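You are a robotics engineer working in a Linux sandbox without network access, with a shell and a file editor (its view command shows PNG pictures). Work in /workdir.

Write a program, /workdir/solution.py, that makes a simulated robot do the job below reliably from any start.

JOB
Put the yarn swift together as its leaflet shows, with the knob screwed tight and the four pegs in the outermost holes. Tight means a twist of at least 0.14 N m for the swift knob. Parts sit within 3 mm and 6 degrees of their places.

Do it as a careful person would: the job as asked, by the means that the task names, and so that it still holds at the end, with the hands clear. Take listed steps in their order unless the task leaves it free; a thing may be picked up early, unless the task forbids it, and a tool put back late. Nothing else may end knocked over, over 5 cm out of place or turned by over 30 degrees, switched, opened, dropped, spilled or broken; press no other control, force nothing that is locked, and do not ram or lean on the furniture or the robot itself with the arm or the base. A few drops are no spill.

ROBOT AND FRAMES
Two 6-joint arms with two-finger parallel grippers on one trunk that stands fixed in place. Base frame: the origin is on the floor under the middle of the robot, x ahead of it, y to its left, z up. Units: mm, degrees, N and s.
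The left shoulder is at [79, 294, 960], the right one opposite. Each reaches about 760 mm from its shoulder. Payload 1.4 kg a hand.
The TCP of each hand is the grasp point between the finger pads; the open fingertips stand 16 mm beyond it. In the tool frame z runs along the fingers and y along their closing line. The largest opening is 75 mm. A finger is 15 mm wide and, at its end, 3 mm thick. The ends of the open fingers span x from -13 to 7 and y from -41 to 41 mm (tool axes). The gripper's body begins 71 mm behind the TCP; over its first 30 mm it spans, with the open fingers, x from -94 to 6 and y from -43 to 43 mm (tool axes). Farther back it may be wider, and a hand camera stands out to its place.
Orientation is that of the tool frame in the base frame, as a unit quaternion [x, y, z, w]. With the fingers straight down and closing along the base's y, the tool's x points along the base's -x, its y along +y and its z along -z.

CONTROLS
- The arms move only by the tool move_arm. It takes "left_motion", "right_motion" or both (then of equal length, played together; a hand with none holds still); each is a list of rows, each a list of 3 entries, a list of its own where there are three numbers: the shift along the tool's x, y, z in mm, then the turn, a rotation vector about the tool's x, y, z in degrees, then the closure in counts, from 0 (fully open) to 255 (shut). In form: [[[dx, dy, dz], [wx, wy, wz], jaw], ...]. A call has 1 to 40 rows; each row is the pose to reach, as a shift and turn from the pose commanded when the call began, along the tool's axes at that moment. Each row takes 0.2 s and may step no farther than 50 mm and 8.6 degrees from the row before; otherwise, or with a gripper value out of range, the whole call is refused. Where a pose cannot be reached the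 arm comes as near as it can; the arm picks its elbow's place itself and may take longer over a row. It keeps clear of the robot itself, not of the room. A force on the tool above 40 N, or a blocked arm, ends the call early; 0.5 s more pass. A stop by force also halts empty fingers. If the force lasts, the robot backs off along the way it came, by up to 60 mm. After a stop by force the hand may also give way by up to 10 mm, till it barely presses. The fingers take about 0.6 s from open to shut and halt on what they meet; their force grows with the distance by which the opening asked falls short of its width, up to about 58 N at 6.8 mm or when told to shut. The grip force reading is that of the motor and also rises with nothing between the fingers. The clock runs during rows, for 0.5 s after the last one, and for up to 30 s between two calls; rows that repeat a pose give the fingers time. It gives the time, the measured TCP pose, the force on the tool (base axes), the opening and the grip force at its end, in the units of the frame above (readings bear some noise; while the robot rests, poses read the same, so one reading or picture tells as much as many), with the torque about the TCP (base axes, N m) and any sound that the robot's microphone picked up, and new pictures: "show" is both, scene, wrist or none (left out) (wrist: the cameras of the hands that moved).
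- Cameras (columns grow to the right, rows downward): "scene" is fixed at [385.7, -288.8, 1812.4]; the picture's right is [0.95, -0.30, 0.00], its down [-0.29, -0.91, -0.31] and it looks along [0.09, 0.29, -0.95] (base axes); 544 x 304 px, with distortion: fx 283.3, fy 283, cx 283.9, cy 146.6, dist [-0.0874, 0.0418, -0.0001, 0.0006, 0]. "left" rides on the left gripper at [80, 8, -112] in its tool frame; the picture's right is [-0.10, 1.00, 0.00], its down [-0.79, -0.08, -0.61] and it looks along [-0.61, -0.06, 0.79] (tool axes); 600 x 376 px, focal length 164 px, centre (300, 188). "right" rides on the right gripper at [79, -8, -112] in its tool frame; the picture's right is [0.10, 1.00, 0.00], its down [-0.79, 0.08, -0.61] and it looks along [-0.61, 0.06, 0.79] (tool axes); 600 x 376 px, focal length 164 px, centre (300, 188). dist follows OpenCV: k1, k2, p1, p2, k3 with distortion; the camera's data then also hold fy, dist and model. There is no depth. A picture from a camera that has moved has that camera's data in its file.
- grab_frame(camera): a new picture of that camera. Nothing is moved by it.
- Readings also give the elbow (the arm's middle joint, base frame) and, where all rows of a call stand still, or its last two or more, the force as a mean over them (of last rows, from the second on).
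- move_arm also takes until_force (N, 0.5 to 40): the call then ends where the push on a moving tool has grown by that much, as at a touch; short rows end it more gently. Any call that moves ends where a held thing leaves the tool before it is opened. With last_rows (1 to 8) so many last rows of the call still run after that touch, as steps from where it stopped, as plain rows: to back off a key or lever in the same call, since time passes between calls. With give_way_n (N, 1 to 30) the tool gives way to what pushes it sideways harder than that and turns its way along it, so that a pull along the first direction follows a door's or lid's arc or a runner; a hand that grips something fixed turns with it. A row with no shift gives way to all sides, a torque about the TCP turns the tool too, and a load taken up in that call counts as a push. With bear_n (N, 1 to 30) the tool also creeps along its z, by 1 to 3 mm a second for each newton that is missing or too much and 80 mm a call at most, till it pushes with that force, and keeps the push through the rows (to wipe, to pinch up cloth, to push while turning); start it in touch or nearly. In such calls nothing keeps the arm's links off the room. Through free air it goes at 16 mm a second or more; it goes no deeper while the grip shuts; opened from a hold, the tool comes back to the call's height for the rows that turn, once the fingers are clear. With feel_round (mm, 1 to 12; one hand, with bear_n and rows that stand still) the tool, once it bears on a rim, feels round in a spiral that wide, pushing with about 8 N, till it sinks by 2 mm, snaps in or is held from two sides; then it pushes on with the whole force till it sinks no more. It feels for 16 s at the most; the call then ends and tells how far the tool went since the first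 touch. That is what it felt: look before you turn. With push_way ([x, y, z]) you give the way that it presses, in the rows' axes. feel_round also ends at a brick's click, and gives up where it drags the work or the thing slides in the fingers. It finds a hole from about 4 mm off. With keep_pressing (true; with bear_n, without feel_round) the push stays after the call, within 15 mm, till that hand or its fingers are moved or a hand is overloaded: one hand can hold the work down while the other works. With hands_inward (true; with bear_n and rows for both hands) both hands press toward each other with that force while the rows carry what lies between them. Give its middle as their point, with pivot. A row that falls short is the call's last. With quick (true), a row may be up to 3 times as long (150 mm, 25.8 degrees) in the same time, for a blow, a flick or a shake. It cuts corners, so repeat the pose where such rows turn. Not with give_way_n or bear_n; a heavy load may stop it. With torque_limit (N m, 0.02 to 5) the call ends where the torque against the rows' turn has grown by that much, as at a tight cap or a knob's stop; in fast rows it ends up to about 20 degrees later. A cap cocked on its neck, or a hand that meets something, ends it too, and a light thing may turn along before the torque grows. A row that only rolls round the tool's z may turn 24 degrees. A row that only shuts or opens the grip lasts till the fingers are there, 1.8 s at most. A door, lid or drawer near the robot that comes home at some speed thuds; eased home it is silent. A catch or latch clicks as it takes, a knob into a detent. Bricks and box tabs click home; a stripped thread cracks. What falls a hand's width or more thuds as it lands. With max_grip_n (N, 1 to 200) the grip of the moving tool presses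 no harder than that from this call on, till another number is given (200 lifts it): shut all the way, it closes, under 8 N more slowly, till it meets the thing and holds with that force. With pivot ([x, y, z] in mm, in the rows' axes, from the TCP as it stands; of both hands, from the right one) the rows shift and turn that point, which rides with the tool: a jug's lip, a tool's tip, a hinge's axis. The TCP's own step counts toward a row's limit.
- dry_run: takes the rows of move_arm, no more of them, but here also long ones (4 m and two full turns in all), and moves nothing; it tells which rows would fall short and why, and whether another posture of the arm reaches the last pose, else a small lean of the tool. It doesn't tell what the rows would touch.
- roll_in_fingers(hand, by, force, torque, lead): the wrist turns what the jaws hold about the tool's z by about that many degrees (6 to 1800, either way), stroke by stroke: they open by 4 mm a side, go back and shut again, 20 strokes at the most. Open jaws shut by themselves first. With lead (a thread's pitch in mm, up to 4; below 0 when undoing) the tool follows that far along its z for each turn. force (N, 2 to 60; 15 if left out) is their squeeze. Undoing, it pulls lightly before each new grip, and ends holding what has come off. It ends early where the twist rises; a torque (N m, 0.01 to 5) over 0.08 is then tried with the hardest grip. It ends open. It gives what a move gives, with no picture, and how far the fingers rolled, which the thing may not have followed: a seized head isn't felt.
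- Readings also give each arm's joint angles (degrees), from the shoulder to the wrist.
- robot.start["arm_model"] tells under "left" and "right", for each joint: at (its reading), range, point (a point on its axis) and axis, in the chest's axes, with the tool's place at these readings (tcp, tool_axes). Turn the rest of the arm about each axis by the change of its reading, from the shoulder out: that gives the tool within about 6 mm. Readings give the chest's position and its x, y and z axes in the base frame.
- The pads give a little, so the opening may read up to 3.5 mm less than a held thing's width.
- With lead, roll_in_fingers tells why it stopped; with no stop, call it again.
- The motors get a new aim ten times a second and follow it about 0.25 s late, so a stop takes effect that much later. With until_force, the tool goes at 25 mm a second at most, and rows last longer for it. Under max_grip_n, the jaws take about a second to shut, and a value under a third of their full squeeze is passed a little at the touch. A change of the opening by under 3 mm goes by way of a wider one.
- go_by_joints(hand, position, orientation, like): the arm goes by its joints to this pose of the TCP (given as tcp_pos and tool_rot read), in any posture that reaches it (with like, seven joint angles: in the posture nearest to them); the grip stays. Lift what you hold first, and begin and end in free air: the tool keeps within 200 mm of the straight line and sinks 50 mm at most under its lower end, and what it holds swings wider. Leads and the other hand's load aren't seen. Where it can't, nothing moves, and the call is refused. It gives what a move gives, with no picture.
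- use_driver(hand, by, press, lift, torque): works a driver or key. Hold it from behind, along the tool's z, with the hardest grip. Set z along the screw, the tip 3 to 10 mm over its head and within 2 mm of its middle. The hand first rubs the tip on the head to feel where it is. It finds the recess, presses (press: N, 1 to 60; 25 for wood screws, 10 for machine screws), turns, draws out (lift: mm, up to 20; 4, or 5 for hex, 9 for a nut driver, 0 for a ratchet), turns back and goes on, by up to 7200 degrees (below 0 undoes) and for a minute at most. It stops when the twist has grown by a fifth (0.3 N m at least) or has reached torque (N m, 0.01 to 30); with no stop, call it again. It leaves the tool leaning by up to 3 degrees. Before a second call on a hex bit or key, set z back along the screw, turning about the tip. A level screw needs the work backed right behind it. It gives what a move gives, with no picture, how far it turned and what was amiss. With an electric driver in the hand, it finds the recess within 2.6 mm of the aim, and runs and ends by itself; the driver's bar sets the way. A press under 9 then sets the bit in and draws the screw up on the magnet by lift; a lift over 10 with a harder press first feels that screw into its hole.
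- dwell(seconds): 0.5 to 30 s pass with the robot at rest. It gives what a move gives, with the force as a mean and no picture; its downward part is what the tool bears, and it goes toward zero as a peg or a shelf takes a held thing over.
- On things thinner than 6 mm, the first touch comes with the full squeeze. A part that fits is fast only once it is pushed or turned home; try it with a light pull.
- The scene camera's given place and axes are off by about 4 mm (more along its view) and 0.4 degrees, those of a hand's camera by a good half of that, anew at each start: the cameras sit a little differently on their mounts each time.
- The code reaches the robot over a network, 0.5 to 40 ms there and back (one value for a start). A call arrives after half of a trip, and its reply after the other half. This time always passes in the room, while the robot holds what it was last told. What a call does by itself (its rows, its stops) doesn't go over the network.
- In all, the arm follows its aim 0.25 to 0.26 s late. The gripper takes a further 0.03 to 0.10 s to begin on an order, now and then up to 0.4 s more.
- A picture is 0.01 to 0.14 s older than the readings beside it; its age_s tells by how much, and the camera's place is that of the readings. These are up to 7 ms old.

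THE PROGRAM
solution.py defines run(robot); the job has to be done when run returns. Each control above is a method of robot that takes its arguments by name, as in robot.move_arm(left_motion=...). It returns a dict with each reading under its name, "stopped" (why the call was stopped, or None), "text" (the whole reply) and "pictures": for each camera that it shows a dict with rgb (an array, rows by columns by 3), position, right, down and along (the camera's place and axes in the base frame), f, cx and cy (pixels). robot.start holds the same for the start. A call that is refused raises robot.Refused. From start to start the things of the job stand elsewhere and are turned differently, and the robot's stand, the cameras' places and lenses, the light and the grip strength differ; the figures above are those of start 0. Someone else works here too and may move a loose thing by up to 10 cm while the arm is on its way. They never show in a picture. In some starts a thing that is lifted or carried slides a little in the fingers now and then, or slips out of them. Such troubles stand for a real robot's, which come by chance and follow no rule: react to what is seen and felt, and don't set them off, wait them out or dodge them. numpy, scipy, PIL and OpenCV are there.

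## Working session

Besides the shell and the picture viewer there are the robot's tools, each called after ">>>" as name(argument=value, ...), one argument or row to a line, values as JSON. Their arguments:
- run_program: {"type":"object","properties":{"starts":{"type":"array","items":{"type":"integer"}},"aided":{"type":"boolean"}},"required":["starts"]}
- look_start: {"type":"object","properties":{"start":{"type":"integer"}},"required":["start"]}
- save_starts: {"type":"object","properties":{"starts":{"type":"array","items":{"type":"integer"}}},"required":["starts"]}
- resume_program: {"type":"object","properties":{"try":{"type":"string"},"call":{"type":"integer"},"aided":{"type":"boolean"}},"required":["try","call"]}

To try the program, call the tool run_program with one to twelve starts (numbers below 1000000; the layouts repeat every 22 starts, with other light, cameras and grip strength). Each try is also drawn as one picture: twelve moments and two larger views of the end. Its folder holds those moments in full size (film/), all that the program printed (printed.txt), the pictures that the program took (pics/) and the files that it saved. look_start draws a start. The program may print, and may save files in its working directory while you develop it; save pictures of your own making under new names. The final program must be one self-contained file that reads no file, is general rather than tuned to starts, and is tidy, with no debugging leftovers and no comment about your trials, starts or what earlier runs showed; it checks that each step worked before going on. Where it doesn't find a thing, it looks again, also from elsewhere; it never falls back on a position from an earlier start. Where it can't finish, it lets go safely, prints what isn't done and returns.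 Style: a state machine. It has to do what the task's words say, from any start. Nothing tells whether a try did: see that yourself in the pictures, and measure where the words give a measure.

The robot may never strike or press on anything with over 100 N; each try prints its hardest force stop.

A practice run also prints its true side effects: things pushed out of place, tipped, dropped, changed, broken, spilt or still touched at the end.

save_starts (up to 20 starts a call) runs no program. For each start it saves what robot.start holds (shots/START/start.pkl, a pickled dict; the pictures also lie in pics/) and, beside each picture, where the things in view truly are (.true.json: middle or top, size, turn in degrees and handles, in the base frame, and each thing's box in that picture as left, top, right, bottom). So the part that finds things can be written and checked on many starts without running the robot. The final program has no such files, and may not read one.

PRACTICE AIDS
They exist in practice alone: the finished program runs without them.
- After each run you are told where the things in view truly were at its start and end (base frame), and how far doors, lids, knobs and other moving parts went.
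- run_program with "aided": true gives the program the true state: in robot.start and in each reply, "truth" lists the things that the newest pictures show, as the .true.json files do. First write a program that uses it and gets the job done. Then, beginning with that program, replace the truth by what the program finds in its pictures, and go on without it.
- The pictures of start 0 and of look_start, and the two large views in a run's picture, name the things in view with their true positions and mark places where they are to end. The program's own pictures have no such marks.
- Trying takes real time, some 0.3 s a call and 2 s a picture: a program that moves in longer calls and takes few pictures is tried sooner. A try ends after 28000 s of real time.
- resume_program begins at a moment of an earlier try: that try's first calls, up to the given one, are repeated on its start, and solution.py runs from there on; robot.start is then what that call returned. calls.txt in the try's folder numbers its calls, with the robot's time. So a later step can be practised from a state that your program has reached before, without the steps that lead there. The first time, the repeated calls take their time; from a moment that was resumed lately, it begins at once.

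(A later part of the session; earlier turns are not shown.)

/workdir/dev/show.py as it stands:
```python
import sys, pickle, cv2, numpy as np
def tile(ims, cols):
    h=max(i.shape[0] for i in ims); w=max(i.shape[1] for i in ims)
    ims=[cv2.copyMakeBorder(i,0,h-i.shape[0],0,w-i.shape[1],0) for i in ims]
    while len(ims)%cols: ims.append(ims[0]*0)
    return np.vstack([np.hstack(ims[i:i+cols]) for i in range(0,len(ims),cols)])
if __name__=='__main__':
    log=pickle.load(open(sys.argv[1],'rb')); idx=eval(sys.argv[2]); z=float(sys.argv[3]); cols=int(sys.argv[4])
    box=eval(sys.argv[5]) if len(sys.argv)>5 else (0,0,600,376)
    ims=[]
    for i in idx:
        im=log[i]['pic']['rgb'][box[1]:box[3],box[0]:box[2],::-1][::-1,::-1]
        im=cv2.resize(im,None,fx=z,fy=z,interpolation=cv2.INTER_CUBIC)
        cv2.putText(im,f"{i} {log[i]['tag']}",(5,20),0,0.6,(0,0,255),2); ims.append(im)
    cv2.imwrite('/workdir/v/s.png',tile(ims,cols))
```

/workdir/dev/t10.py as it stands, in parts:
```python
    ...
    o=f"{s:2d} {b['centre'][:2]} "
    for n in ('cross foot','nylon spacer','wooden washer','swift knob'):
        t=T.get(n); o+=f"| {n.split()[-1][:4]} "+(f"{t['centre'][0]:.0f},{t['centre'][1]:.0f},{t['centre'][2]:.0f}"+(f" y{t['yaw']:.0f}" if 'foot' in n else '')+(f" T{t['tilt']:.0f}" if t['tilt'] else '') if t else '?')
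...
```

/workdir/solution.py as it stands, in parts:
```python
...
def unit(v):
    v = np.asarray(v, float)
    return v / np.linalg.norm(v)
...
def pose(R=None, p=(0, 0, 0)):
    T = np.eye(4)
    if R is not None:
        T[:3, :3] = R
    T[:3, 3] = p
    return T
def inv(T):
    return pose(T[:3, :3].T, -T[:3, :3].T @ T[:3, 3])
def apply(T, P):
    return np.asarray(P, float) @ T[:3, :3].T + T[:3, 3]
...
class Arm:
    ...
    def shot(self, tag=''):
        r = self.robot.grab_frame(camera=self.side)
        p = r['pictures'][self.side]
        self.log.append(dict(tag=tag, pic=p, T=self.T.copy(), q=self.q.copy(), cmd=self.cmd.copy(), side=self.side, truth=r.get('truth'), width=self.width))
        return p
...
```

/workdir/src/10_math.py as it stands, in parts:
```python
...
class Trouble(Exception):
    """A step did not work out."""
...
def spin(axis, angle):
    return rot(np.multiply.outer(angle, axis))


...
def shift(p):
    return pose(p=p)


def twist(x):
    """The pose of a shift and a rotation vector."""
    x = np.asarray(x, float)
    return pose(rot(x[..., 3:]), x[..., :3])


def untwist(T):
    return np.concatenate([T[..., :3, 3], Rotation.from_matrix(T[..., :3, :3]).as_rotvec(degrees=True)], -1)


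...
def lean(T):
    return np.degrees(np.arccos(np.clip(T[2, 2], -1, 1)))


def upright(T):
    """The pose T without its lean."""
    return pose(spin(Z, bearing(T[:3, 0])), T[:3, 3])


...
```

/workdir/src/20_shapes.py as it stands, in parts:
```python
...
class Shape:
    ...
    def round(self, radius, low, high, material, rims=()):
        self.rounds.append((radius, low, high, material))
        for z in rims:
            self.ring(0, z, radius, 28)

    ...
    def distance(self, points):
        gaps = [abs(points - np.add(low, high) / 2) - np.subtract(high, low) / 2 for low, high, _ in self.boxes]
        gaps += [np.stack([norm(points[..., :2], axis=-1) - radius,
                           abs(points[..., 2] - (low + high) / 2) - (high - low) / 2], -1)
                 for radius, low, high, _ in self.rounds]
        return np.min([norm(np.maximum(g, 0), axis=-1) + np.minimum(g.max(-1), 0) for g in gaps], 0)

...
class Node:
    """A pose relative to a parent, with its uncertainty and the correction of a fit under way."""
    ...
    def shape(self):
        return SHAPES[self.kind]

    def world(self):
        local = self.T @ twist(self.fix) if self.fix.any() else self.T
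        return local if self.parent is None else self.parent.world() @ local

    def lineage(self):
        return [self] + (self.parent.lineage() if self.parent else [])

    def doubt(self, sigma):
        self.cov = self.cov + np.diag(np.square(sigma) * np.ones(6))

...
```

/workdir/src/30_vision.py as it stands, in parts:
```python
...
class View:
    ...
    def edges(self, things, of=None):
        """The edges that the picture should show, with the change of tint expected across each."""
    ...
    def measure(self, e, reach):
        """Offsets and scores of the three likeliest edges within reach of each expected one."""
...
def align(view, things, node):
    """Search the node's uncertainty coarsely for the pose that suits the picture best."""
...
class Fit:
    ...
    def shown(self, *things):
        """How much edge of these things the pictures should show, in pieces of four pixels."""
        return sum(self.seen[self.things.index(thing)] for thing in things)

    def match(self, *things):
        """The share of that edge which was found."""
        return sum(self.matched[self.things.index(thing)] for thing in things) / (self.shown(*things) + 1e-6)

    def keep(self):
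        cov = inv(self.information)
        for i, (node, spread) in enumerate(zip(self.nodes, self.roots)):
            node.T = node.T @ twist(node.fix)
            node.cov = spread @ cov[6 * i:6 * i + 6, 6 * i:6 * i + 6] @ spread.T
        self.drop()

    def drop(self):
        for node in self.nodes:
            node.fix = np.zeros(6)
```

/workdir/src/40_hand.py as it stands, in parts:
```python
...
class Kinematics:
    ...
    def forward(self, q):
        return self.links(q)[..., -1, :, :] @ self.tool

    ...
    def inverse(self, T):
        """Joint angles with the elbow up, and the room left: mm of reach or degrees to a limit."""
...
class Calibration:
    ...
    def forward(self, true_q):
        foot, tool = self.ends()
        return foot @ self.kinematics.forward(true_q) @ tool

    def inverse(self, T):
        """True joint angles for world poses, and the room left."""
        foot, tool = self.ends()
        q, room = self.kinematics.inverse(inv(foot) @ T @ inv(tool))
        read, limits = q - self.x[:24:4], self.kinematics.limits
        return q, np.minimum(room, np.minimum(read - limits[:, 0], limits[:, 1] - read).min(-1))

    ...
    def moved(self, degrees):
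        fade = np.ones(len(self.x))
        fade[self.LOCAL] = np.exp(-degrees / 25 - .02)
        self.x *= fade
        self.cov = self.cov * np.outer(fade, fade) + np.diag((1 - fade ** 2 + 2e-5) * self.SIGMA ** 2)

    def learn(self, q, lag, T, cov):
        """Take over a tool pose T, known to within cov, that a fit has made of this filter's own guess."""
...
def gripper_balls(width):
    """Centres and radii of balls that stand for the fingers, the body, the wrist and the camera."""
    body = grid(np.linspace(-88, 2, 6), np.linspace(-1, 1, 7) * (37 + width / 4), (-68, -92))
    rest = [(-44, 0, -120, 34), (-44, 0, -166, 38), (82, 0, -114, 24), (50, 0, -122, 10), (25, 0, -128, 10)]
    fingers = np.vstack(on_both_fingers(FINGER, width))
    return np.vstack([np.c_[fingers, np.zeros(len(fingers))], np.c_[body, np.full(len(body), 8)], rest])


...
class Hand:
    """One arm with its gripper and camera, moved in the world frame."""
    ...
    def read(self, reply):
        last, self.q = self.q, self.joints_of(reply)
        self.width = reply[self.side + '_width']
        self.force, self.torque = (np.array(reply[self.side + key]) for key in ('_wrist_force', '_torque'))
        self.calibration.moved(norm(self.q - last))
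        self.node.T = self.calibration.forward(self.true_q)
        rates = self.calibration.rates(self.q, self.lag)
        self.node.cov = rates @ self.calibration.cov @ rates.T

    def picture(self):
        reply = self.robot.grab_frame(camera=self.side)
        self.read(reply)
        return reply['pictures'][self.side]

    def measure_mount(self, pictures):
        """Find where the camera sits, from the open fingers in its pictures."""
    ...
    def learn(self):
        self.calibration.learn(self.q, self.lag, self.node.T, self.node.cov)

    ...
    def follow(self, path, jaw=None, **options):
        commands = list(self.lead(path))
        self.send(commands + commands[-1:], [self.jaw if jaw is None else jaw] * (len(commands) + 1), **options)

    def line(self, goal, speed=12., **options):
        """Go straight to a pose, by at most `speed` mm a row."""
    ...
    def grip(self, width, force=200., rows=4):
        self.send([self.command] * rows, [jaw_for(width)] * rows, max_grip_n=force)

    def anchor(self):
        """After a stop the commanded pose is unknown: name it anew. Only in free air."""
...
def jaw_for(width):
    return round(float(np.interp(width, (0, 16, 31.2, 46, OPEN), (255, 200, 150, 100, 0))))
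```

```bash
cd /workdir/src && cat > 50_bench.py <<'EOF'
# ------------------------------------------------------------------------- the bench and its map

ON_PLANE = np.array([1., 1., 0., 0., 0., .4])
FREE = np.array([1., 1., 1., 1., 1., 1.])


def above(T, height):
    return shift(np.multiply.outer(height, Z)) @ T


def eased(length, speed):
    """Shares of a way, one a row, that begin and end slowly."""
    n = int(length / speed * 1.5) + 2
    return .5 - .5 * np.cos(np.pi * np.arange(1, n + 1) / n)


class Bench:
    """Both hands and what is known of the things before them."""

    def __init__(self, robot):
        self.robot = robot
        self.hands = [Hand(robot, side) for side in ('left', 'right')]
        self.things = {}

    def look(self, hand, *sought):
        """Take a picture and correct the hand and the things by it; `sought` ones may be far off."""
        view, things = hand.view(hand.picture()), list(self.things.values())
        still = [thing for thing in things if hand.node not in thing.lineage()]
        for thing in things:
            if thing.kind not in ('board', 'rack') and thing.parent is None:
                thing.doubt(ON_PLANE * .15)
        if np.trace(hand.node.cov[3:, 3:]) > .6:
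            align(view, things, hand.node)
        for thing in sought:
            align(view, things, thing)
        fit = Fit([view], things)
        if fit.match(*still) < .4:
            fit.drop()
            return None
        fit.keep()
        hand.learn()
        return fit

    def clearance(self, hand, tools, width, held=None, spare=()):
        """How far the gripper, and a thing held at a pose in it, stay from everything else."""
        balls = gripper_balls(width)
        if held:
            hull = apply(held[1], held[0].shape.hull())
            balls, spare = np.vstack([balls, np.c_[hull, np.zeros(len(hull))]]), (*spare, held[0])
        points = apply(tools, balls[:, :3])
        gaps = points[..., 2] - TABLE_TOP
        for thing in self.things.values():
            if thing not in spare and hand.node not in thing.lineage():
                gaps = np.minimum(gaps, thing.shape.distance(apply(inv(thing.world()), points)))
        return (gaps - balls[:, 3]).min(-1)

    @staticmethod
    def within_reach(hand, tools):
        """The poses, drawn toward the arm's foot as far as it takes to reach them."""
        for _ in range(5):
            inward = unit((hand.kinematics.points[0] - tools[..., :3, 3]) * (1, 1, 0))
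            tools = shift(inward * np.clip(4 - hand.calibration.inverse(tools)[1], 0, 40)[..., None]) @ tools
        return tools

    def climb(self, hand, start, height):
        """True joint angles on the way up from a pose."""
        return hand.calibration.inverse(self.within_reach(hand, above(start, height * np.r_[0, eased(height, 25)])))[0]

    def travel(self, hand, goal, width=None):
        """Go to a pose through free air, over the things in the way."""
        if hand.adrift:
            hand.anchor()
        held = hand.load and (hand.load, hand.load.T)
        opening = max(hand.width, width or 0)
        top, best = max(hand.T[2, 3], goal[2, 3]), None
        for level in (0, top, top + 25, top + 50, top + 80, top + 120, top + 160):
            up, down = (self.climb(hand, T, max(level - T[2, 3], 0)) for T in (hand.T, goal))
            ends = hand.calibration.forward(np.array([up[-1], down[-1]]))
            length = max(norm(ends[1, :3, 3] - ends[0, :3, 3]), 5 * abs(down[-1] - up[-1]).max())
            probes = up[-1] + np.outer(np.linspace(0, 1, int(length / 12) + 2), down[-1] - up[-1])
            gap = self.clearance(hand, hand.calibration.forward(probes), opening, held).min()
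            if best is None or gap > best[0]:
                across = up[-1] + np.outer(eased(length, 36), down[-1] - up[-1])
                best = gap, np.vstack([up[1:] if level > hand.T[2, 3] else up[:0], across,
                                       down[-2::-1] if level > goal[2, 3] else down[:0]])
            if gap > 20:
                break
        if best[0] < 4:
            raise Trouble(f'there is no free way for the {hand.side} hand')
        hand.follow(best[1], None if width is None else jaw_for(width), max_grip_n=200)


EOF
cat > /workdir/dev/head.py <<'EOF'
# ---- development harness (never part of the final file)
import pickle, json, os, io, sys, time
np.set_printoptions(linewidth=220, suppress=True, precision=2)
_G = globals()
class _P(pickle.Pickler):
    def persistent_id(self, o):
        if isinstance(o, type) and _G.get(o.__name__) is o and o.__module__ == _G['Node'].__module__: return ('cls', o.__name__)
        if isinstance(o, Rec): return ('robot',)
    def reducer_override(self, o):
        t = type(o)
        if _G.get(t.__name__) is t and t.__module__ == _G['Node'].__module__ and not isinstance(o, (Rec, BaseException)):
            return object.__new__, (t,), o.__dict__
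        return NotImplemented
class _U(pickle.Unpickler):
    def persistent_load(self, p):
        return _G[p[1]] if p[0] == 'cls' else self.robot
def save_state(obj, name):
    with open(name, 'wb') as f: _P(f).dump(obj)
def load_state(name, robot):
    u = _U(open(name, 'rb')); u.robot = robot; return u.load()
def _pack(r):
    r = dict(r)
    r['pictures'] = {k: dict(p, rgb=cv2.imencode('.png', p['rgb'])[1]) for k, p in (r.get('pictures') or {}).items()}
    return r
def _unpack(r):
    r = dict(r)
    r['pictures'] = {k: dict(p, rgb=cv2.imdecode(p['rgb'], 1)) for k, p in r['pictures'].items()}
    return r
class Rec:
    "records all replies; counts calls"
    def __init__(self, robot, n=0):
        self.r, self.start, self.Refused, self.n, self.last = robot, robot.start, robot.Refused, n, robot.start
        self.f = open('replies.pkl', 'wb'); pickle.dump((n, 'start', {}, _pack(robot.start)), self.f); self.truth = {}
    def __getattr__(self, name):
        def call(**kw):
            r = getattr(self.r, name)(**kw); self.n += 1; self.last = r
            pickle.dump((self.n, name, kw, _pack(r)), self.f); self.f.flush()
            for t in r.get('truth') or []: self.truth[t['name']] = t
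            if r.get('stopped'): print('  STOP', self.n, r['text'][:300])
            return r
        return call
def read_replies(path):
    out = []
    with open(path, 'rb') as f:
        try:
            while True: out.append(pickle.load(f))
        except EOFError: return out
class Replay(Rec):
    class Refused(Exception): pass
    def __init__(self, path, n=0):
        self.log = {x[0]: x for x in read_replies(path)}; self.n = max(n, min(self.log)); self.start = self.last = _unpack(self.log[self.n][3]); self.truth = {}
    def __getattr__(self, name):
        def call(**kw):
            self.n += 1
            if self.n not in self.log or self.log[self.n][1] != name: raise SystemExit(f'replay ends at {self.n} {name}')
            self.last = _unpack(self.log[self.n][3])
            for t in self.last.get('truth') or []: self.truth[t['name']] = t
            return self.last
        return call
def overlay(view, things, z=2):
    im = view.rgb.copy(); im[view.hidden > 0] *= .8
    im = cv2.resize(im.astype(np.uint8)[:, :, ::-1], None, fx=z, fy=z, interpolation=cv2.INTER_CUBIC)
    e = view.edges(things)
    if len(e['uv']):
        off, sc = view.measure(e, 2); good = ((abs(off) < 1) & (sc > .25)).any(1)
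        for p, g in zip(e['uv'], good):
            cv2.circle(im, tuple(np.round(((p + .5) * z - .5) * 16).astype(int)), 9, (0, 255, 0) if g else (0, 0, 255), -1, cv2.LINE_AA, 4)
    return im
OVERLAY = [None]
_drop = Fit.drop
def _drop_and_draw(self):
    if OVERLAY[0] is not None and not isinstance(self.views[0], FingerView):
        os.makedirs(OVERLAY[0][1], exist_ok=True)
        cv2.imwrite(f'{OVERLAY[0][1]}/{OVERLAY[0][0].n:04d}.jpg', overlay(self.views[-1], self.things)[::-1, ::-1], [1, 92])
    _drop(self)
Fit.drop = _drop_and_draw
def true_things(s):
    T = {}
    for ss in (s % 22, s % 22 + 22):
        for c in ('scene', 'left', 'right'):
            p = f'/workdir/shots/{ss}/pics/000_{c}.true.json'
            if os.path.exists(p):
                for t in json.load(open(p))['things']: T.setdefault((t['name'], round(t['centre'][0]) if t['name'] == 'swift arm' else 0), t)
    return T
def things_from_truth(s):
    T = true_things(s)
    lo = min((t for t in T.values() if t['name'] == 'swift arm'), key=lambda t: t['centre'][0])
    c = np.array(lo['centre']) + [-65, -30, -9]; th = {}
    B = th['board'] = Node(pose(spin(Z, -90), c), None, 0, 'board')
    th['rack'] = Node(shift((-255, -50, 0)), B, 0, 'rack')
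    th['base'] = Node(pose(spin(Z, -45), c + [-50, 0, 0]), None, ON_PLANE, 'base')
    th['lower'] = Node(pose(spin(Z, -90), c + [65, 30, 0]), None, ON_PLANE, 'lower')
    th['upper'] = Node(pose(spin(Z, -90), c + [126, -30, 0]), None, ON_PLANE, 'upper')
    for i in range(4): th[f'peg{i}'] = Node(shift((-180 - 50 * i, -50, 4)), B, (.3, .3, 0, 1, 1, 0), 'peg')
    for t in T.values():
        n = t['name'].split()[-1]
        if n in ('foot', 'spacer', 'washer', 'knob'):
            th[n] = Node(pose(spin(Z, t['yaw']), (*t['centre'][:2], t['centre'][2] - SHAPES[n].height / 2)), None, ON_PLANE if not t['tilt'] else (2, 2, 2, 15, 15, 1), n)
    return th
def start_number():
    return int(os.getcwd().split('start')[-1])
def tw(T): return untwist(T).round(2)
EOF
cat > /workdir/dev/x1.py <<'EOF'
def grasp_of(offset, heading, pitch, low=2.5, roll=0.):
    R = aim(heading, pitch, roll)
    at = R @ (.5, 0, 9)
    z = low - min((R @ FINGERTIP)[2], (R @ (-2, 0, 16))[2])
    return pose(R, (offset - at[0], -at[1], z))
def rep(b, h, tag, goal=None, *sought):
    f = b.look(h, *sought)
    print(f'{b.robot.n:4d} {tag:10s}', 'FAIL' if f is None else f'{f.match(*f.things):.2f}', '' if goal is None else f'err {tw(inv(upright(goal()))@upright(goal())@ shift((0,0,0)) )[:0]} {(h.T[:3,3]-goal()[:3,3])} {np.array(Rotation.from_matrix(h.T[:3,:3]@goal()[:3,:3].T).as_rotvec(degrees=True))}', 'F', h.force, f'w {h.width}', '' if not h.load or f is None else f'held {f.match(h.load):.2f}/{f.shown(h.load):.0f} {h.load.world()[:3,3]} lean {lean(h.load.world()):.1f}')
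    return f
def run(robot):
    robot = Rec(robot); OVERLAY[0] = (robot, 'ov')
    b = Bench(robot); L, R = b.hands; b.things = th = things_from_truth(start_number())
    cy = th['board'].T[1, 3]
    for h, sg in ((L, 1), (R, -1)):
        pics = [robot.start['pictures'][h.side]]
        T = pose(aim(-sg * 30, 10), (400, cy * .5 + sg * 300, 980))
        q = h.calibration.inverse(T)[0]; h.follow(h.true_q + np.outer(eased(5 * abs(q - h.true_q).max(), 30), q - h.true_q))
        pics.append(h.picture()); print(h.side, h.measure_mount(pics), tw(inv(twist(MOUNTS[h.side])) @ h.mount.T))
        rep(b, h, 'survey', lambda: T)
        T = pose(aim(-sg * 55, 25), (440, cy * .5 + sg * 200, 940))
        b.travel(h, T); rep(b, h, 'survey', lambda: T)
        T = pose(aim(0, 15), (330, sg * 400, 960))
        b.travel(h, T); rep(b, h, 'park', lambda: T)
    foot, base = th['foot'], th['base']
    G = grasp_of(-42, 0, 20); goal = lambda z=0: above(foot.world() @ G, z)
    b.travel(R, goal(50), 60); rep(b, R, 'over', lambda: goal(50), foot)
    R.line(goal(24)); rep(b, R, 'near', lambda: goal(24))
    R.line(goal(), 6); rep(b, R, 'down', goal)
    R.grip(0, rows=6); foot.doubt(ON_PLANE * 3); rep(b, R, 'shut', goal, foot); print(foot.world()[:3, 3], robot.truth.get('cross foot'))
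    foot.put(foot.world(), R.node, (.5, .3, .5, .5, 1, .3)); R.load = foot; G0 = foot.T.copy()
    R.line(above(R.T, 30)); rep(b, R, 'lifted'); print(tw(inv(G0) @ foot.T), robot.truth.get('cross foot'))
    goal = lambda z: above(base.world() @ pose(spin(Z, 90)), z) @ inv(foot.T)
    b.travel(R, goal(BOLT_TIP - 10 + 30)); rep(b, R, 'hover', lambda: goal(102)); print(tw(inv(G0) @ foot.T), robot.truth.get('cross foot'))
    save_state(b, f'state_{robot.n}.pkl')
    for z in (88, 81, 76, 68, 58, 40, 20, 12, 4, -3):
        R.line(goal(z), 4); base.doubt(ON_PLANE * .5); foot.doubt(FREE * .2); rep(b, R, f'z{z}', lambda: goal(z)); print('      ', tw(inv(base.world() @ pose(spin(Z, 90))) @ foot.world()), base.T[:3, 3], robot.truth.get('cross foot', {}).get('centre'))
    R.grip(55); foot.put(foot.world(), None, FREE); R.load = None
    R.line(above(R.T, 40)); rep(b, R, 'left', None, foot); print(tw(inv(base.world() @ pose(spin(Z, 90))) @ foot.world()))
    save_state(b, f'state_{robot.n}.pkl')
EOF
cat > /workdir/dev/mk <<'EOF'
#!/bin/bash
cd /workdir; cat src/*.py "$@" > solution.py
EOF
chmod +x /workdir/dev/mk; cd /workdir; dev/mk dev/head.py dev/x1.py
cat > dev/t11.py <<'EOF'
exec(open('/workdir/solution.py').read())
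class R0: pass
for s in (0,1):
  r=R0(); r.start=pickle.load(open(f'runs/006_start{s}/start.pkl','rb')); log=pickle.load(open(f'runs/006_start{s}/log.pkl','rb'))
  b=Bench(r); b.things=things_from_truth(s); r.n=0
  for h in b.hands:
    print(h.measure_mount([r.start['pictures'][h.side]]), tw(inv(twist(MOUNTS[h.side]))@h.mount.T), tw(inv(h.kinematics.forward(h.q))@pose(Rotation.from_quat(r.start[h.side+'_tool_rot']).as_matrix(),r.start[h.side+'_tcp_pos'])))
    for l in log:
        if l['side']!=h.side: continue
        rep_={h.side+'_tool_rot':Rotation.from_matrix(l['T'][:3,:3]).as_quat(),h.side+'_tcp_pos':l['T'][:3,3],h.side+'_width':l['width'],h.side+'_wrist_force':[0]*3,h.side+'_torque':[0]*3,'pictures':{h.side:l['pic']}}
        r.grab_frame=lambda camera:rep_; h.command=h.kinematics.inverse(l['cmd'])[0]; h.read(rep_); T0=h.T.copy(); c0=np.sqrt(np.diag(h.node.cov)); t=time.time()
        f=b.look(h); print(h.side, None if f is None else round(f.match(*f.things),2), tw(inv(T0)@h.T), c0, round(time.time()-t,2))
  break
EOF
python3 dev/t11.py
```

```text
True [ 0.19  1.04  2.16 -0.03 -0.11 -0.24] [-0.  0. -0.  0.  0. -0.]
left 0.93 [ 2.1  -0.29  0.54  0.15  2.91 -1.95] [19.34 19.77 13.7   3.91  4.01  4.28] 0.35
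left 0.91 [-0.29  7.1   1.2  -1.05  0.17 -0.09] [7.21 5.38 4.8  0.64 0.86 0.6 ] 0.35
left 0.92 [-1.12 -0.34 -0.52  0.03 -0.15  0.21] [2.07 1.98 1.75 0.38 0.35 0.3 ] 0.13
left 0.91 [-0.33 -1.71  0.25  0.19  0.12  0.14] [1.57 1.63 1.34 0.37 0.38 0.46] 0.12
left 0.92 [ 1.65  0.05  0.56  0.06  0.25 -0.17] [1.46 1.58 1.66 0.3  0.3  0.27] 0.09
left 0.88 [-0.37 -0.11  0.1   0.11 -0.06  0.01] [1.23 1.06 0.97 0.21 0.25 0.21] 0.14
left 0.91 [-0.75  0.1  -0.37  0.11 -0.22  0.11] [2.1  1.83 2.21 0.37 0.36 0.22] 0.12
left 0.9 [ 3.48  0.58  0.69 -0.15  0.06 -0.14] [1.34 1.26 1.58 0.26 0.28 0.22] 0.17
left 0.93 [-0.45  0.59  0.01  0.14 -0.01 -0.12] [1.09 1.29 1.05 0.18 0.21 0.22] 0.17
left 0.92 [-0.63 -0.16  0.81 -0.16 -0.09  0.11] [1.12 1.13 1.05 0.23 0.24 0.22] 0.12
left 0.89 [-0.4  -0.02 -0.31  0.06  0.07 -0.  ] [1.08 0.99 1.02 0.19 0.21 0.19] 0.29
left 0.91 [-0.4   0.47 -0.19  0.02 -0.02 -0.09] [1.05 1.01 0.97 0.19 0.19 0.19] 0.16
left 0.94 [ 0.18 -0.48  0.14 -0.05  0.05  0.01] [0.87 0.86 0.8  0.17 0.18 0.15] 0.16
left 0.89 [ 0.25  0.01  0.06  0.01 -0.1   0.04] [0.94 0.89 0.88 0.17 0.18 0.17] 0.19
left 0.88 [-0.28  0.38 -0.38 -0.06  0.03  0.07] [0.99 0.91 0.91 0.18 0.19 0.17] 0.19
left 0.92 [ 0.42 -0.44  0.06  0.12  0.13 -0.04] [1.   0.97 0.91 0.19 0.19 0.18] 0.15
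left 0.92 [-0.69 -0.26  0.02 -0.02 -0.13 -0.18] [0.94 0.94 0.93 0.18 0.19 0.2 ] 0.17
left 0.92 [-0.16  0.09 -0.29 -0.03  0.09 -0.05] [0.98 0.93 0.91 0.17 0.18 0.17] 0.17
left 0.94 [-0.55  0.26  0.6   0.17 -0.15  0.02] [0.93 0.93 0.9  0.18 0.17 0.17] 0.14
left 0.91 [-0.03 -0.77  0.08  0.01  0.03  0.16] [0.94 0.95 0.93 0.18 0.18 0.17] 0.14
left 0.93 [ 0.26  0.12  0.01  0.04  0.03 -0.05] [0.97 0.99 0.93 0.19 0.18 0.18] 0.15
left 0.91 [-0.31 -0.39 -0.08  0.03  0.01  0.02] [0.91 0.9  0.9  0.17 0.17 0.17] 0.18
True [-2.09 -2.88 -3.42  0.03  0.01  0.09] [-0.03  0.05 -0.    0.    0.   -0.  ]
right 0.86 [ -5.48   3.74 -12.77  -5.16  -2.78   2.74] [20.57 21.1  15.97  3.87  4.08  4.26] 0.25
right 0.92 [ 1.27  4.45  3.79 -0.13 -0.21  0.31] [2.95 4.29 3.83 0.82 0.77 0.98] 0.37
right 0.95 [ 0.26  2.03 -0.01  0.1  -0.15 -0.27] [2.13 2.87 1.58 0.35 0.32 0.4 ] 0.15
right 0.94 [ 0.03 -0.41 -0.22 -0.18  0.25  0.03] [2.7  3.84 3.08 0.49 0.43 0.32] 0.18
right 0.91 [ 1.61 -1.32 -0.77  0.03  0.26 -0.07] [1.89 1.42 1.3  0.29 0.32 0.32] 0.09
right 0.92 [-1.44 -0.06  0.27 -0.09 -0.08 -0.06] [1.01 1.37 1.04 0.28 0.19 0.19] 0.16
right 0.92 [-0.67 -2.13 -0.18 -0.05 -0.08  0.04] [1.5  1.7  1.58 0.35 0.27 0.24] 0.17
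right 0.94 [ 0.54  0.04 -0.37  0.    0.23 -0.05] [1.11 1.13 1.03 0.21 0.21 0.19] 0.18
right 0.93 [ 0.1   1.86  0.53 -0.18  0.   -0.03] [1.31 1.07 1.09 0.22 0.22 0.18] 0.14
right 0.93 [ 0.29 -1.72  0.27  0.11 -0.03 -0.02] [1.3  1.55 1.42 0.29 0.25 0.21] 0.09
right 0.87 [-0.1  -0.12 -1.11 -0.26  0.03  0.02] [1.12 1.24 1.09 0.21 0.21 0.21] 0.21
right 0.95 [ 0.28  0.03  0.13 -0.02 -0.02  0.01] [1.04 1.1  1.07 0.21 0.2  0.19] 0.16
right 0.87 [-0.22  0.07 -0.55  0.01 -0.05 -0.1 ] [1.08 1.13 1.   0.21 0.2  0.19] 0.2
right 0.92 [-0.31  0.13 -0.21  0.1   0.03 -0.05] [1.03 1.01 0.9  0.19 0.19 0.18] 0.21
right 0.9 [-0.33 -1.08 -0.38  0.11 -0.05 -0.07] [0.95 0.95 0.92 0.19 0.18 0.18] 0.23
right 0.89 [ 0.15  0.66 -0.28 -0.05  0.03 -0.1 ] [0.93 0.89 0.89 0.17 0.18 0.16] 0.25
right 0.92 [-1.01  0.14  0.17 -0.03 -0.1   0.13] [0.9  0.92 0.92 0.18 0.18 0.17] 0.19
right 0.9 [ 0.18  0.03  0.53 -0.02  0.01  0.05] [1.03 1.03 0.96 0.19 0.19 0.17] 0.08
right 0.9 [-0.79  0.67  0.32 -0.09 -0.09  0.02] [0.97 1.02 0.94 0.19 0.18 0.18] 0.23
right 0.93 [-0.36  0.29  0.44 -0.03 -0.02 -0.02] [0.97 0.99 0.95 0.19 0.19 0.18] 0.16
right 0.94 [-0.37 -0.17 -0.13 -0.01 -0.08  0.03] [0.97 1.05 0.95 0.2  0.18 0.18] 0.14
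right 0.88 [ 0.51 -0.19 -0.26  0.04  0.06 -0.1 ] [0.92 0.92 0.88 0.18 0.17 0.18] 0.12
```

>>> run_program(
  starts=[0],
  aided=true,
)

```text
start 0: the program crashed; ended at 4 s after 2 calls; force stops 0; side effects: none; picture: runs/010_start0/film.png
truly, at the start (base frame, mm): cross foot middle [373.0, -214.0, 759.0], turned 83.0 degrees; nylon spacer middle [526.0, -386.0, 757.0], turned -2.0 degrees; wooden washer middle [543.0, -237.0, 755.0], turned 76.0 degrees; swift arm middle [587.0, 53.0, 758.0], turned -90.0 degrees; swift arm middle [648.0, -7.0, 758.0], turned -90.0 degrees; skein peg middle [472.0, 353.0, 816.0], turned -90.0 degrees; skein peg middle [472.0, 303.0, 816.0], turned -90.0 degrees; skein peg middle [472.0, 253.0, 816.0], turned -90.0 degrees; skein peg middle [472.0, 203.0, 816.0], turned -90.0 degrees; swift knob middle [565.0, -291.0, 759.0], turned -40.0 degrees; swift base middle [472.0, 23.0, 790.0], turned -45.0 degrees; blue parts board middle [522.0, 23.0, 754.0], turned -90.0 degrees
truly, at the end (base frame, mm): cross foot middle [373.0, -214.0, 759.0], turned 83.0 degrees; nylon spacer middle [526.0, -386.0, 757.0], turned -2.0 degrees; wooden washer middle [543.0, -237.0, 755.0], turned 76.0 degrees; swift arm middle [587.0, 53.0, 758.0], turned -90.0 degrees; swift arm middle [648.0, -7.0, 758.0], turned -90.0 degrees; skein peg middle [472.0, 353.0, 816.0], turned -90.0 degrees; skein peg middle [472.0, 303.0, 816.0], turned -90.0 degrees; skein peg middle [472.0, 253.0, 816.0], turned -90.0 degrees; skein peg middle [472.0, 203.0, 816.0], turned -90.0 degrees; swift knob middle [565.0, -291.0, 759.0], turned -40.0 degrees; swift base middle [472.0, 23.0, 790.0], turned -45.0 degrees; blue parts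 board middle [522.0, 23.0, 754.0], turned -90.0 degrees
Traceback (most recent call last):
  File "solution.py", line 984, in run
    pics.append(h.picture()); print(h.side, h.measure_mount(pics), tw(inv(twist(MOUNTS[h.side])) @ h.mount.T))
                ~~~~~~~~~^^
  File "solution.py", line 688, in picture
    self.read(reply)
    ~~~~~~~~~^^^^^^^
  File "solution.py", line 678, in read
    last, self.q = self.q, self.joints_of(reply)
                           ~~~~~~~~~~~~~~^^^^^^^
  File "solution.py", line 674, in joints_of
    R = Rotation.from_quat(reply[self.side + '_tool_rot']).as_matrix()
                           ~~~~~^^^^^^^^^^^^^^^^^^^^^^^^^
KeyError: 'left_tool_rot'
```

```bash
cd /workdir && python3 - <<'EOF'
s=open('src/40_hand.py').read()
s=s.replace("""        reply = self.robot.grab_frame(camera=self.side)
        self.read(reply)
        return reply['pictures'][self.side]
""","""        self.predict(0.)
        return self.robot.grab_frame(camera=self.side)['pictures'][self.side]
""").replace("""        self.calibration.moved(norm(self.q - last))
        self.node.T""","""        self.predict(norm(self.q - last))

    def predict(self, degrees_moved):
        self.calibration.moved(degrees_moved)
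        self.node.T""")
open('src/40_hand.py','w').write(s)
EOF
dev/mk dev/head.py dev/x1.py
```

```text
(no output)
```

>>> run_program(
  starts=[0],
  aided=true,
)

```text
start 0: the program ran to its end; ended at 62 s after 49 calls; force stops 0; side effects: none; picture: runs/011_start0/film.png
truly, at the start (base frame, mm): cross foot middle [373.0, -214.0, 759.0], turned 83.0 degrees; nylon spacer middle [526.0, -386.0, 757.0], turned -2.0 degrees; wooden washer middle [543.0, -237.0, 755.0], turned 76.0 degrees; swift arm middle [587.0, 53.0, 758.0], turned -90.0 degrees; swift arm middle [648.0, -7.0, 758.0], turned -90.0 degrees; skein peg middle [472.0, 353.0, 816.0], turned -90.0 degrees; skein peg middle [472.0, 303.0, 816.0], turned -90.0 degrees; skein peg middle [472.0, 253.0, 816.0], turned -90.0 degrees; skein peg middle [472.0, 203.0, 816.0], turned -90.0 degrees; swift knob middle [565.0, -291.0, 759.0], turned -40.0 degrees; swift base middle [472.0, 23.0, 790.0], turned -45.0 degrees; blue parts board middle [522.0, 23.0, 754.0], turned -90.0 degrees
truly, at the end (base frame, mm): cross foot middle [472.0, 23.0, 759.0], turned 45.0 degrees; nylon spacer middle [526.0, -386.0, 757.0], turned -2.0 degrees; wooden washer middle [543.0, -237.0, 755.0], turned 76.0 degrees; swift arm middle [587.0, 53.0, 758.0], turned -90.0 degrees; swift arm middle [648.0, -7.0, 758.0], turned -90.0 degrees; skein peg middle [472.0, 353.0, 816.0], turned -90.0 degrees; skein peg middle [472.0, 303.0, 816.0], turned -90.0 degrees; skein peg middle [472.0, 253.0, 816.0], turned -90.0 degrees; skein peg middle [472.0, 203.0, 816.0], turned -90.0 degrees; swift knob middle [565.0, -291.0, 759.0], turned -40.0 degrees; swift base middle [472.0, 22.0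, 790.0], turned -45.0 degrees; blue parts board middle [522.0, 23.0, 754.0], turned -90.0 degrees; yarn swift leaflet middle [857.0, 79.0, 873.0], turned -78.0 degrees
-0.34 -0.05] {'name': 'cross foot', 'centre': [465.0, 21.0, 855.0], 'size': [220.0, 36.0, 20.0], 'yaw': 45.0, 'tilt': 1, 'foot_top_z': [842.0, 867.0]}
  28 z88        0.92 err [] [-0.81  0.75 -0.93] [-0.25  0.28 -0.03] F [ 1.3 -0.2  0.2] w 35.3 held 0.95/42 [471.29  23.56 835.78] lean 0.4
       [-0.17  1.09 86.78  0.02  0.37 -0.03] [472.18  22.91 749.  ] [470.0, 23.0, 846.0]
  30 z81        0.88 err [] [-2.07 -0.29 -0.22] [-0.28  0.42  0.02] F [ 0.  -0.3  1. ] w 35.3 held 0.95/42 [470.11  22.57 829.39] lean 0.5
       [-1.85  1.3  80.39  0.1   0.5   0.02] [472.34  22.95 749.  ] [469.0, 23.0, 839.0]
  32 z76        0.89 err [] [-1.38  0.02 -1.13] [-0.16  0.32  0.02] F [ 0.9  0.4 -0.6] w 35.3 held 0.94/42 [470.81  22.94 823.6 ] lean 0.4
       [-1.08  1.04 74.6   0.11  0.34  0.02] [472.32  22.96 749.  ] [470.0, 23.0, 833.0]
  34 z68        0.90 err [] [-1.37 -0.54 -0.94] [ 0.01  0.09 -0.08] F [-0.2  0.7  0.4] w 35.3 held 0.94/42 [471.05  22.32 816.02] lean 0.1
       [-1.37  0.55 67.02  0.07  0.06 -0.08] [472.41  22.9  749.  ] [470.0, 22.0, 826.0]
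  36 z58        0.90 err [] [-0.05 -1.56 -1.54] [-0.1   0.38 -0.18] F [-0.1  0.6 -0.3] w 35.3 held 0.91/42 [472.31  21.16 805.19] lean 0.4
       [-1.25 -1.14 56.19  0.2   0.34 -0.18] [472.39  22.85 749.  ] [471.0, 21.0, 815.0]
  38 z40        0.92 err [] [ 0.71 -1.11 -0.66] [0.03 0.19 0.02] F [0.  0.6 0.9] w 35.3 held 0.96/47 [472.97  21.71 788.25] lean 0.2
       [-0.32 -1.22 39.25  0.15  0.11  0.02] [472.34  22.79 749.  ] [472.0, 22.0, 798.0]
  40 z20        0.89 err [] [ 0.8  -1.12  0.33] [0.01 0.21 0.04] F [-0.8 -1.1  1.5] w 35.3 held 0.98/51 [472.98  21.95 769.21] lean 0.2
       [-0.27 -1.27 20.21  0.15  0.15  0.04] [472.28  23.05 749.  ] [472.0, 22.0, 779.0]
  42 z12        0.89 err [] [ 0.28 -0.9  -0.82] [-0.14  0.24  0.26] F [0.  0.3 0.2] w 35.3 held 1.00/50 [472.23  22.06 759.97] lean 0.3
       [-0.52 -0.61 10.97  0.07  0.27  0.26] [472.18  22.86 749.  ] [471.0, 22.0, 770.0]
  44 z4         0.91 err [] [ 0.43 -0.52 -1.31] [0.01 0.11 0.05] F [2.1 0.  1. ] w 35.3 held 0.99/48 [472.37  22.5  751.64] lean 0.1
       [-0.08 -0.6   2.64  0.08  0.07  0.05] [472.01  22.99 749.  ] [471.0, 22.0, 762.0]
  46 z-3        0.88 err [] [ 0.83 -0.27  2.93] [ 0.23 -0.27  0.09] F [ 0.6 -1.6  2.7] w 35.3 held 0.99/48 [472.87  22.83 749.21] lean 0.4
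       [ 0.53 -0.72  0.21 -0.03 -0.35  0.09] [471.99  22.97 749.  ] [472.0, 23.0, 759.0]
  49 left       0.90  F [ 0.1  0.4 -1.5] w 54.3 
[ 1.45 -0.63 -0.51  0.16 -0.9   0.08]
```

```bash
cd /workdir; cut -c1-230 runs/011_start0/printed.txt | head -24; cat > dev/ov.py <<'EOF'
import sys,cv2,glob
sys.path.insert(0,'/workdir/dev')
from show import tile
d=sys.argv[1]; ns=eval(sys.argv[2]); cols=int(sys.argv[3]) if len(sys.argv)>3 else 2
box=eval(sys.argv[4]) if len(sys.argv)>4 else (200,180,1000,752); z=float(sys.argv[5]) if len(sys.argv)>5 else 1
d=glob.glob(f'/workdir/runs/{d}*/ov')[0] if not d.startswith('/') else d
ims=[]
for n in ns:
    im=cv2.imread(f'{d}/{n:04d}.jpg')
    if im is None: print('no',n); continue
    im=cv2.resize(im[box[1]:box[3],box[0]:box[2]],None,fx=z,fy=z,interpolation=cv2.INTER_AREA if z<1 else cv2.INTER_CUBIC); cv2.putText(im,str(n),(5,22),0,.7,(0,0,255),2); ims.append(im)
cv2.imwrite('/workdir/v/s.png',tile(ims,cols))
EOF
python3 dev/ov.py 011 "[16,22,28,49]"
```

```text
left True [ 0.29  0.97  2.19 -0.04 -0.16 -0.29]
   3 survey     0.95 err [] [-2.97 -0.49 -1.79] [-2.97  1.43  1.7 ] F [-0.8 -1.  -1.1] w 74.9 
   5 survey     0.92 err [] [0.37 4.48 0.19] [ 0.32 -0.15  0.25] F [-0.2  0.3  1.7] w 74.9 
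   7 park       0.88 err [] [-1.55  0.52  0.46] [-0.28 -0.44  0.03] F [2.4 1.1 1.1] w 74.9 
right True [-2.19 -2.95 -3.43  0.03  0.06  0.12]
  10 survey     0.92 err [] [-2.21  0.5  -0.26] [ 0.16 -5.07 -2.77] F [-3.  -1.5 -1.7] w 74.9 
  12 survey     0.94 err [] [-3.45  0.19 -1.44] [-0.28  0.57 -0.18] F [ 1.4 -0.2  0.8] w 74.9 
  14 park       0.89 err [] [1.44 0.23 1.84] [ 0.02 -0.66  0.33] F [ 2.4 -1.2  0.8] w 74.9 
  16 over       0.84 err [] [-1.97  1.6   0.18] [-0.29 -0.08 -0.02] F [0.6 0.6 2. ] w 60.0 
  18 near       0.78 err [] [-0.18  0.21 -0.78] [-0.23 -0.03  0.24] F [1.2 0.6 1.5] w 60.0 
  20 down       0.77 err [] [-0.89  0.07 -0.49] [-0.01  0.45  0.19] F [-0.2  0.9  1.7] w 60.0 
  22 shut       0.82 err [] [-0.28  0.1  -1.03] [0.01 0.32 0.39] F [1.4 2.1 3.3] w 35.3 
[ 373.39 -214.08  749.  ] {'name': 'cross foot', 'centre': [373.0, -214.0, 759.0], 'size': [220.0, 36.0, 20.0], 'yaw': 83.0, 'tilt': 0, 'foot_top_z': [749.0, 769.0]}
  24 lifted     0.89  F [ 0.3  0.3 -1.7] w 35.3 held 0.99/54 [ 368.53 -213.82  776.57] lean 0.8
[ 0.18  0.05  0.08 -0.09 -0.25 -0.06] {'name': 'cross foot', 'centre': [368.0, -214.0, 787.0], 'size': [220.0, 36.0, 20.0], 'yaw': 83.0, 'tilt': 1, 'foot_top_z': [776.0, 797.0]}
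  26 hover      0.96 err [] [-6.13 -1.93 -5.43] [-0.26  0.97  0.16] F [-3.2 -3.1 -0.7] w 35.3 held 0.96/42 [465.49  21.03 844.88] lean 1.0
[ 0.32  0.05  0.04 -0.1  -0.34 -0.05] {'name': 'cross foot', 'centre': [465.0, 21.0, 855.0], 'size': [220.0, 36.0, 20.0], 'yaw': 45.0, 'tilt': 1, 'foot_top_z': [842.0, 867.0]}
  28 z88        0.92 err [] [-0.81  0.75 -0.93] [-0.25  0.28 -0.03] F [ 1.3 -0.2  0.2] w 35.3 held 0.95/42 [471.29  23.56 835.78] lean 0.4
       [-0.17  1.09 86.78  0.02  0.37 -0.03] [472.18  22.91 749.  ] [470.0, 23.0, 846.0]
  30 z81        0.88 err [] [-2.07 -0.29 -0.22] [-0.28  0.42  0.02] F [ 0.  -0.3  1. ] w 35.3 held 0.95/42 [470.11  22.57 829.39] lean 0.5
       [-1.85  1.3  80.39  0.1   0.5   0.02] [472.34  22.95 749.  ] [469.0, 23.0, 839.0]
  32 z76        0.89 err [] [-1.38  0.02 -1.13] [-0.16  0.32  0.02] F [ 0.9  0.4 -0.6] w 35.3 held 0.94/42 [470.81  22.94 823.6 ] lean 0.4
       [-1.08  1.04 74.6   0.11  0.34  0.02] [472.32  22.96 749.  ] [470.0, 23.0, 833.0]
  34 z68        0.90 err [] [-1.37 -0.54 -0.94] [ 0.01  0.09 -0.08] F [-0.2  0.7  0.4] w 35.3 held 0.94/42 [471.05  22.32 816.02] lean 0.1
```

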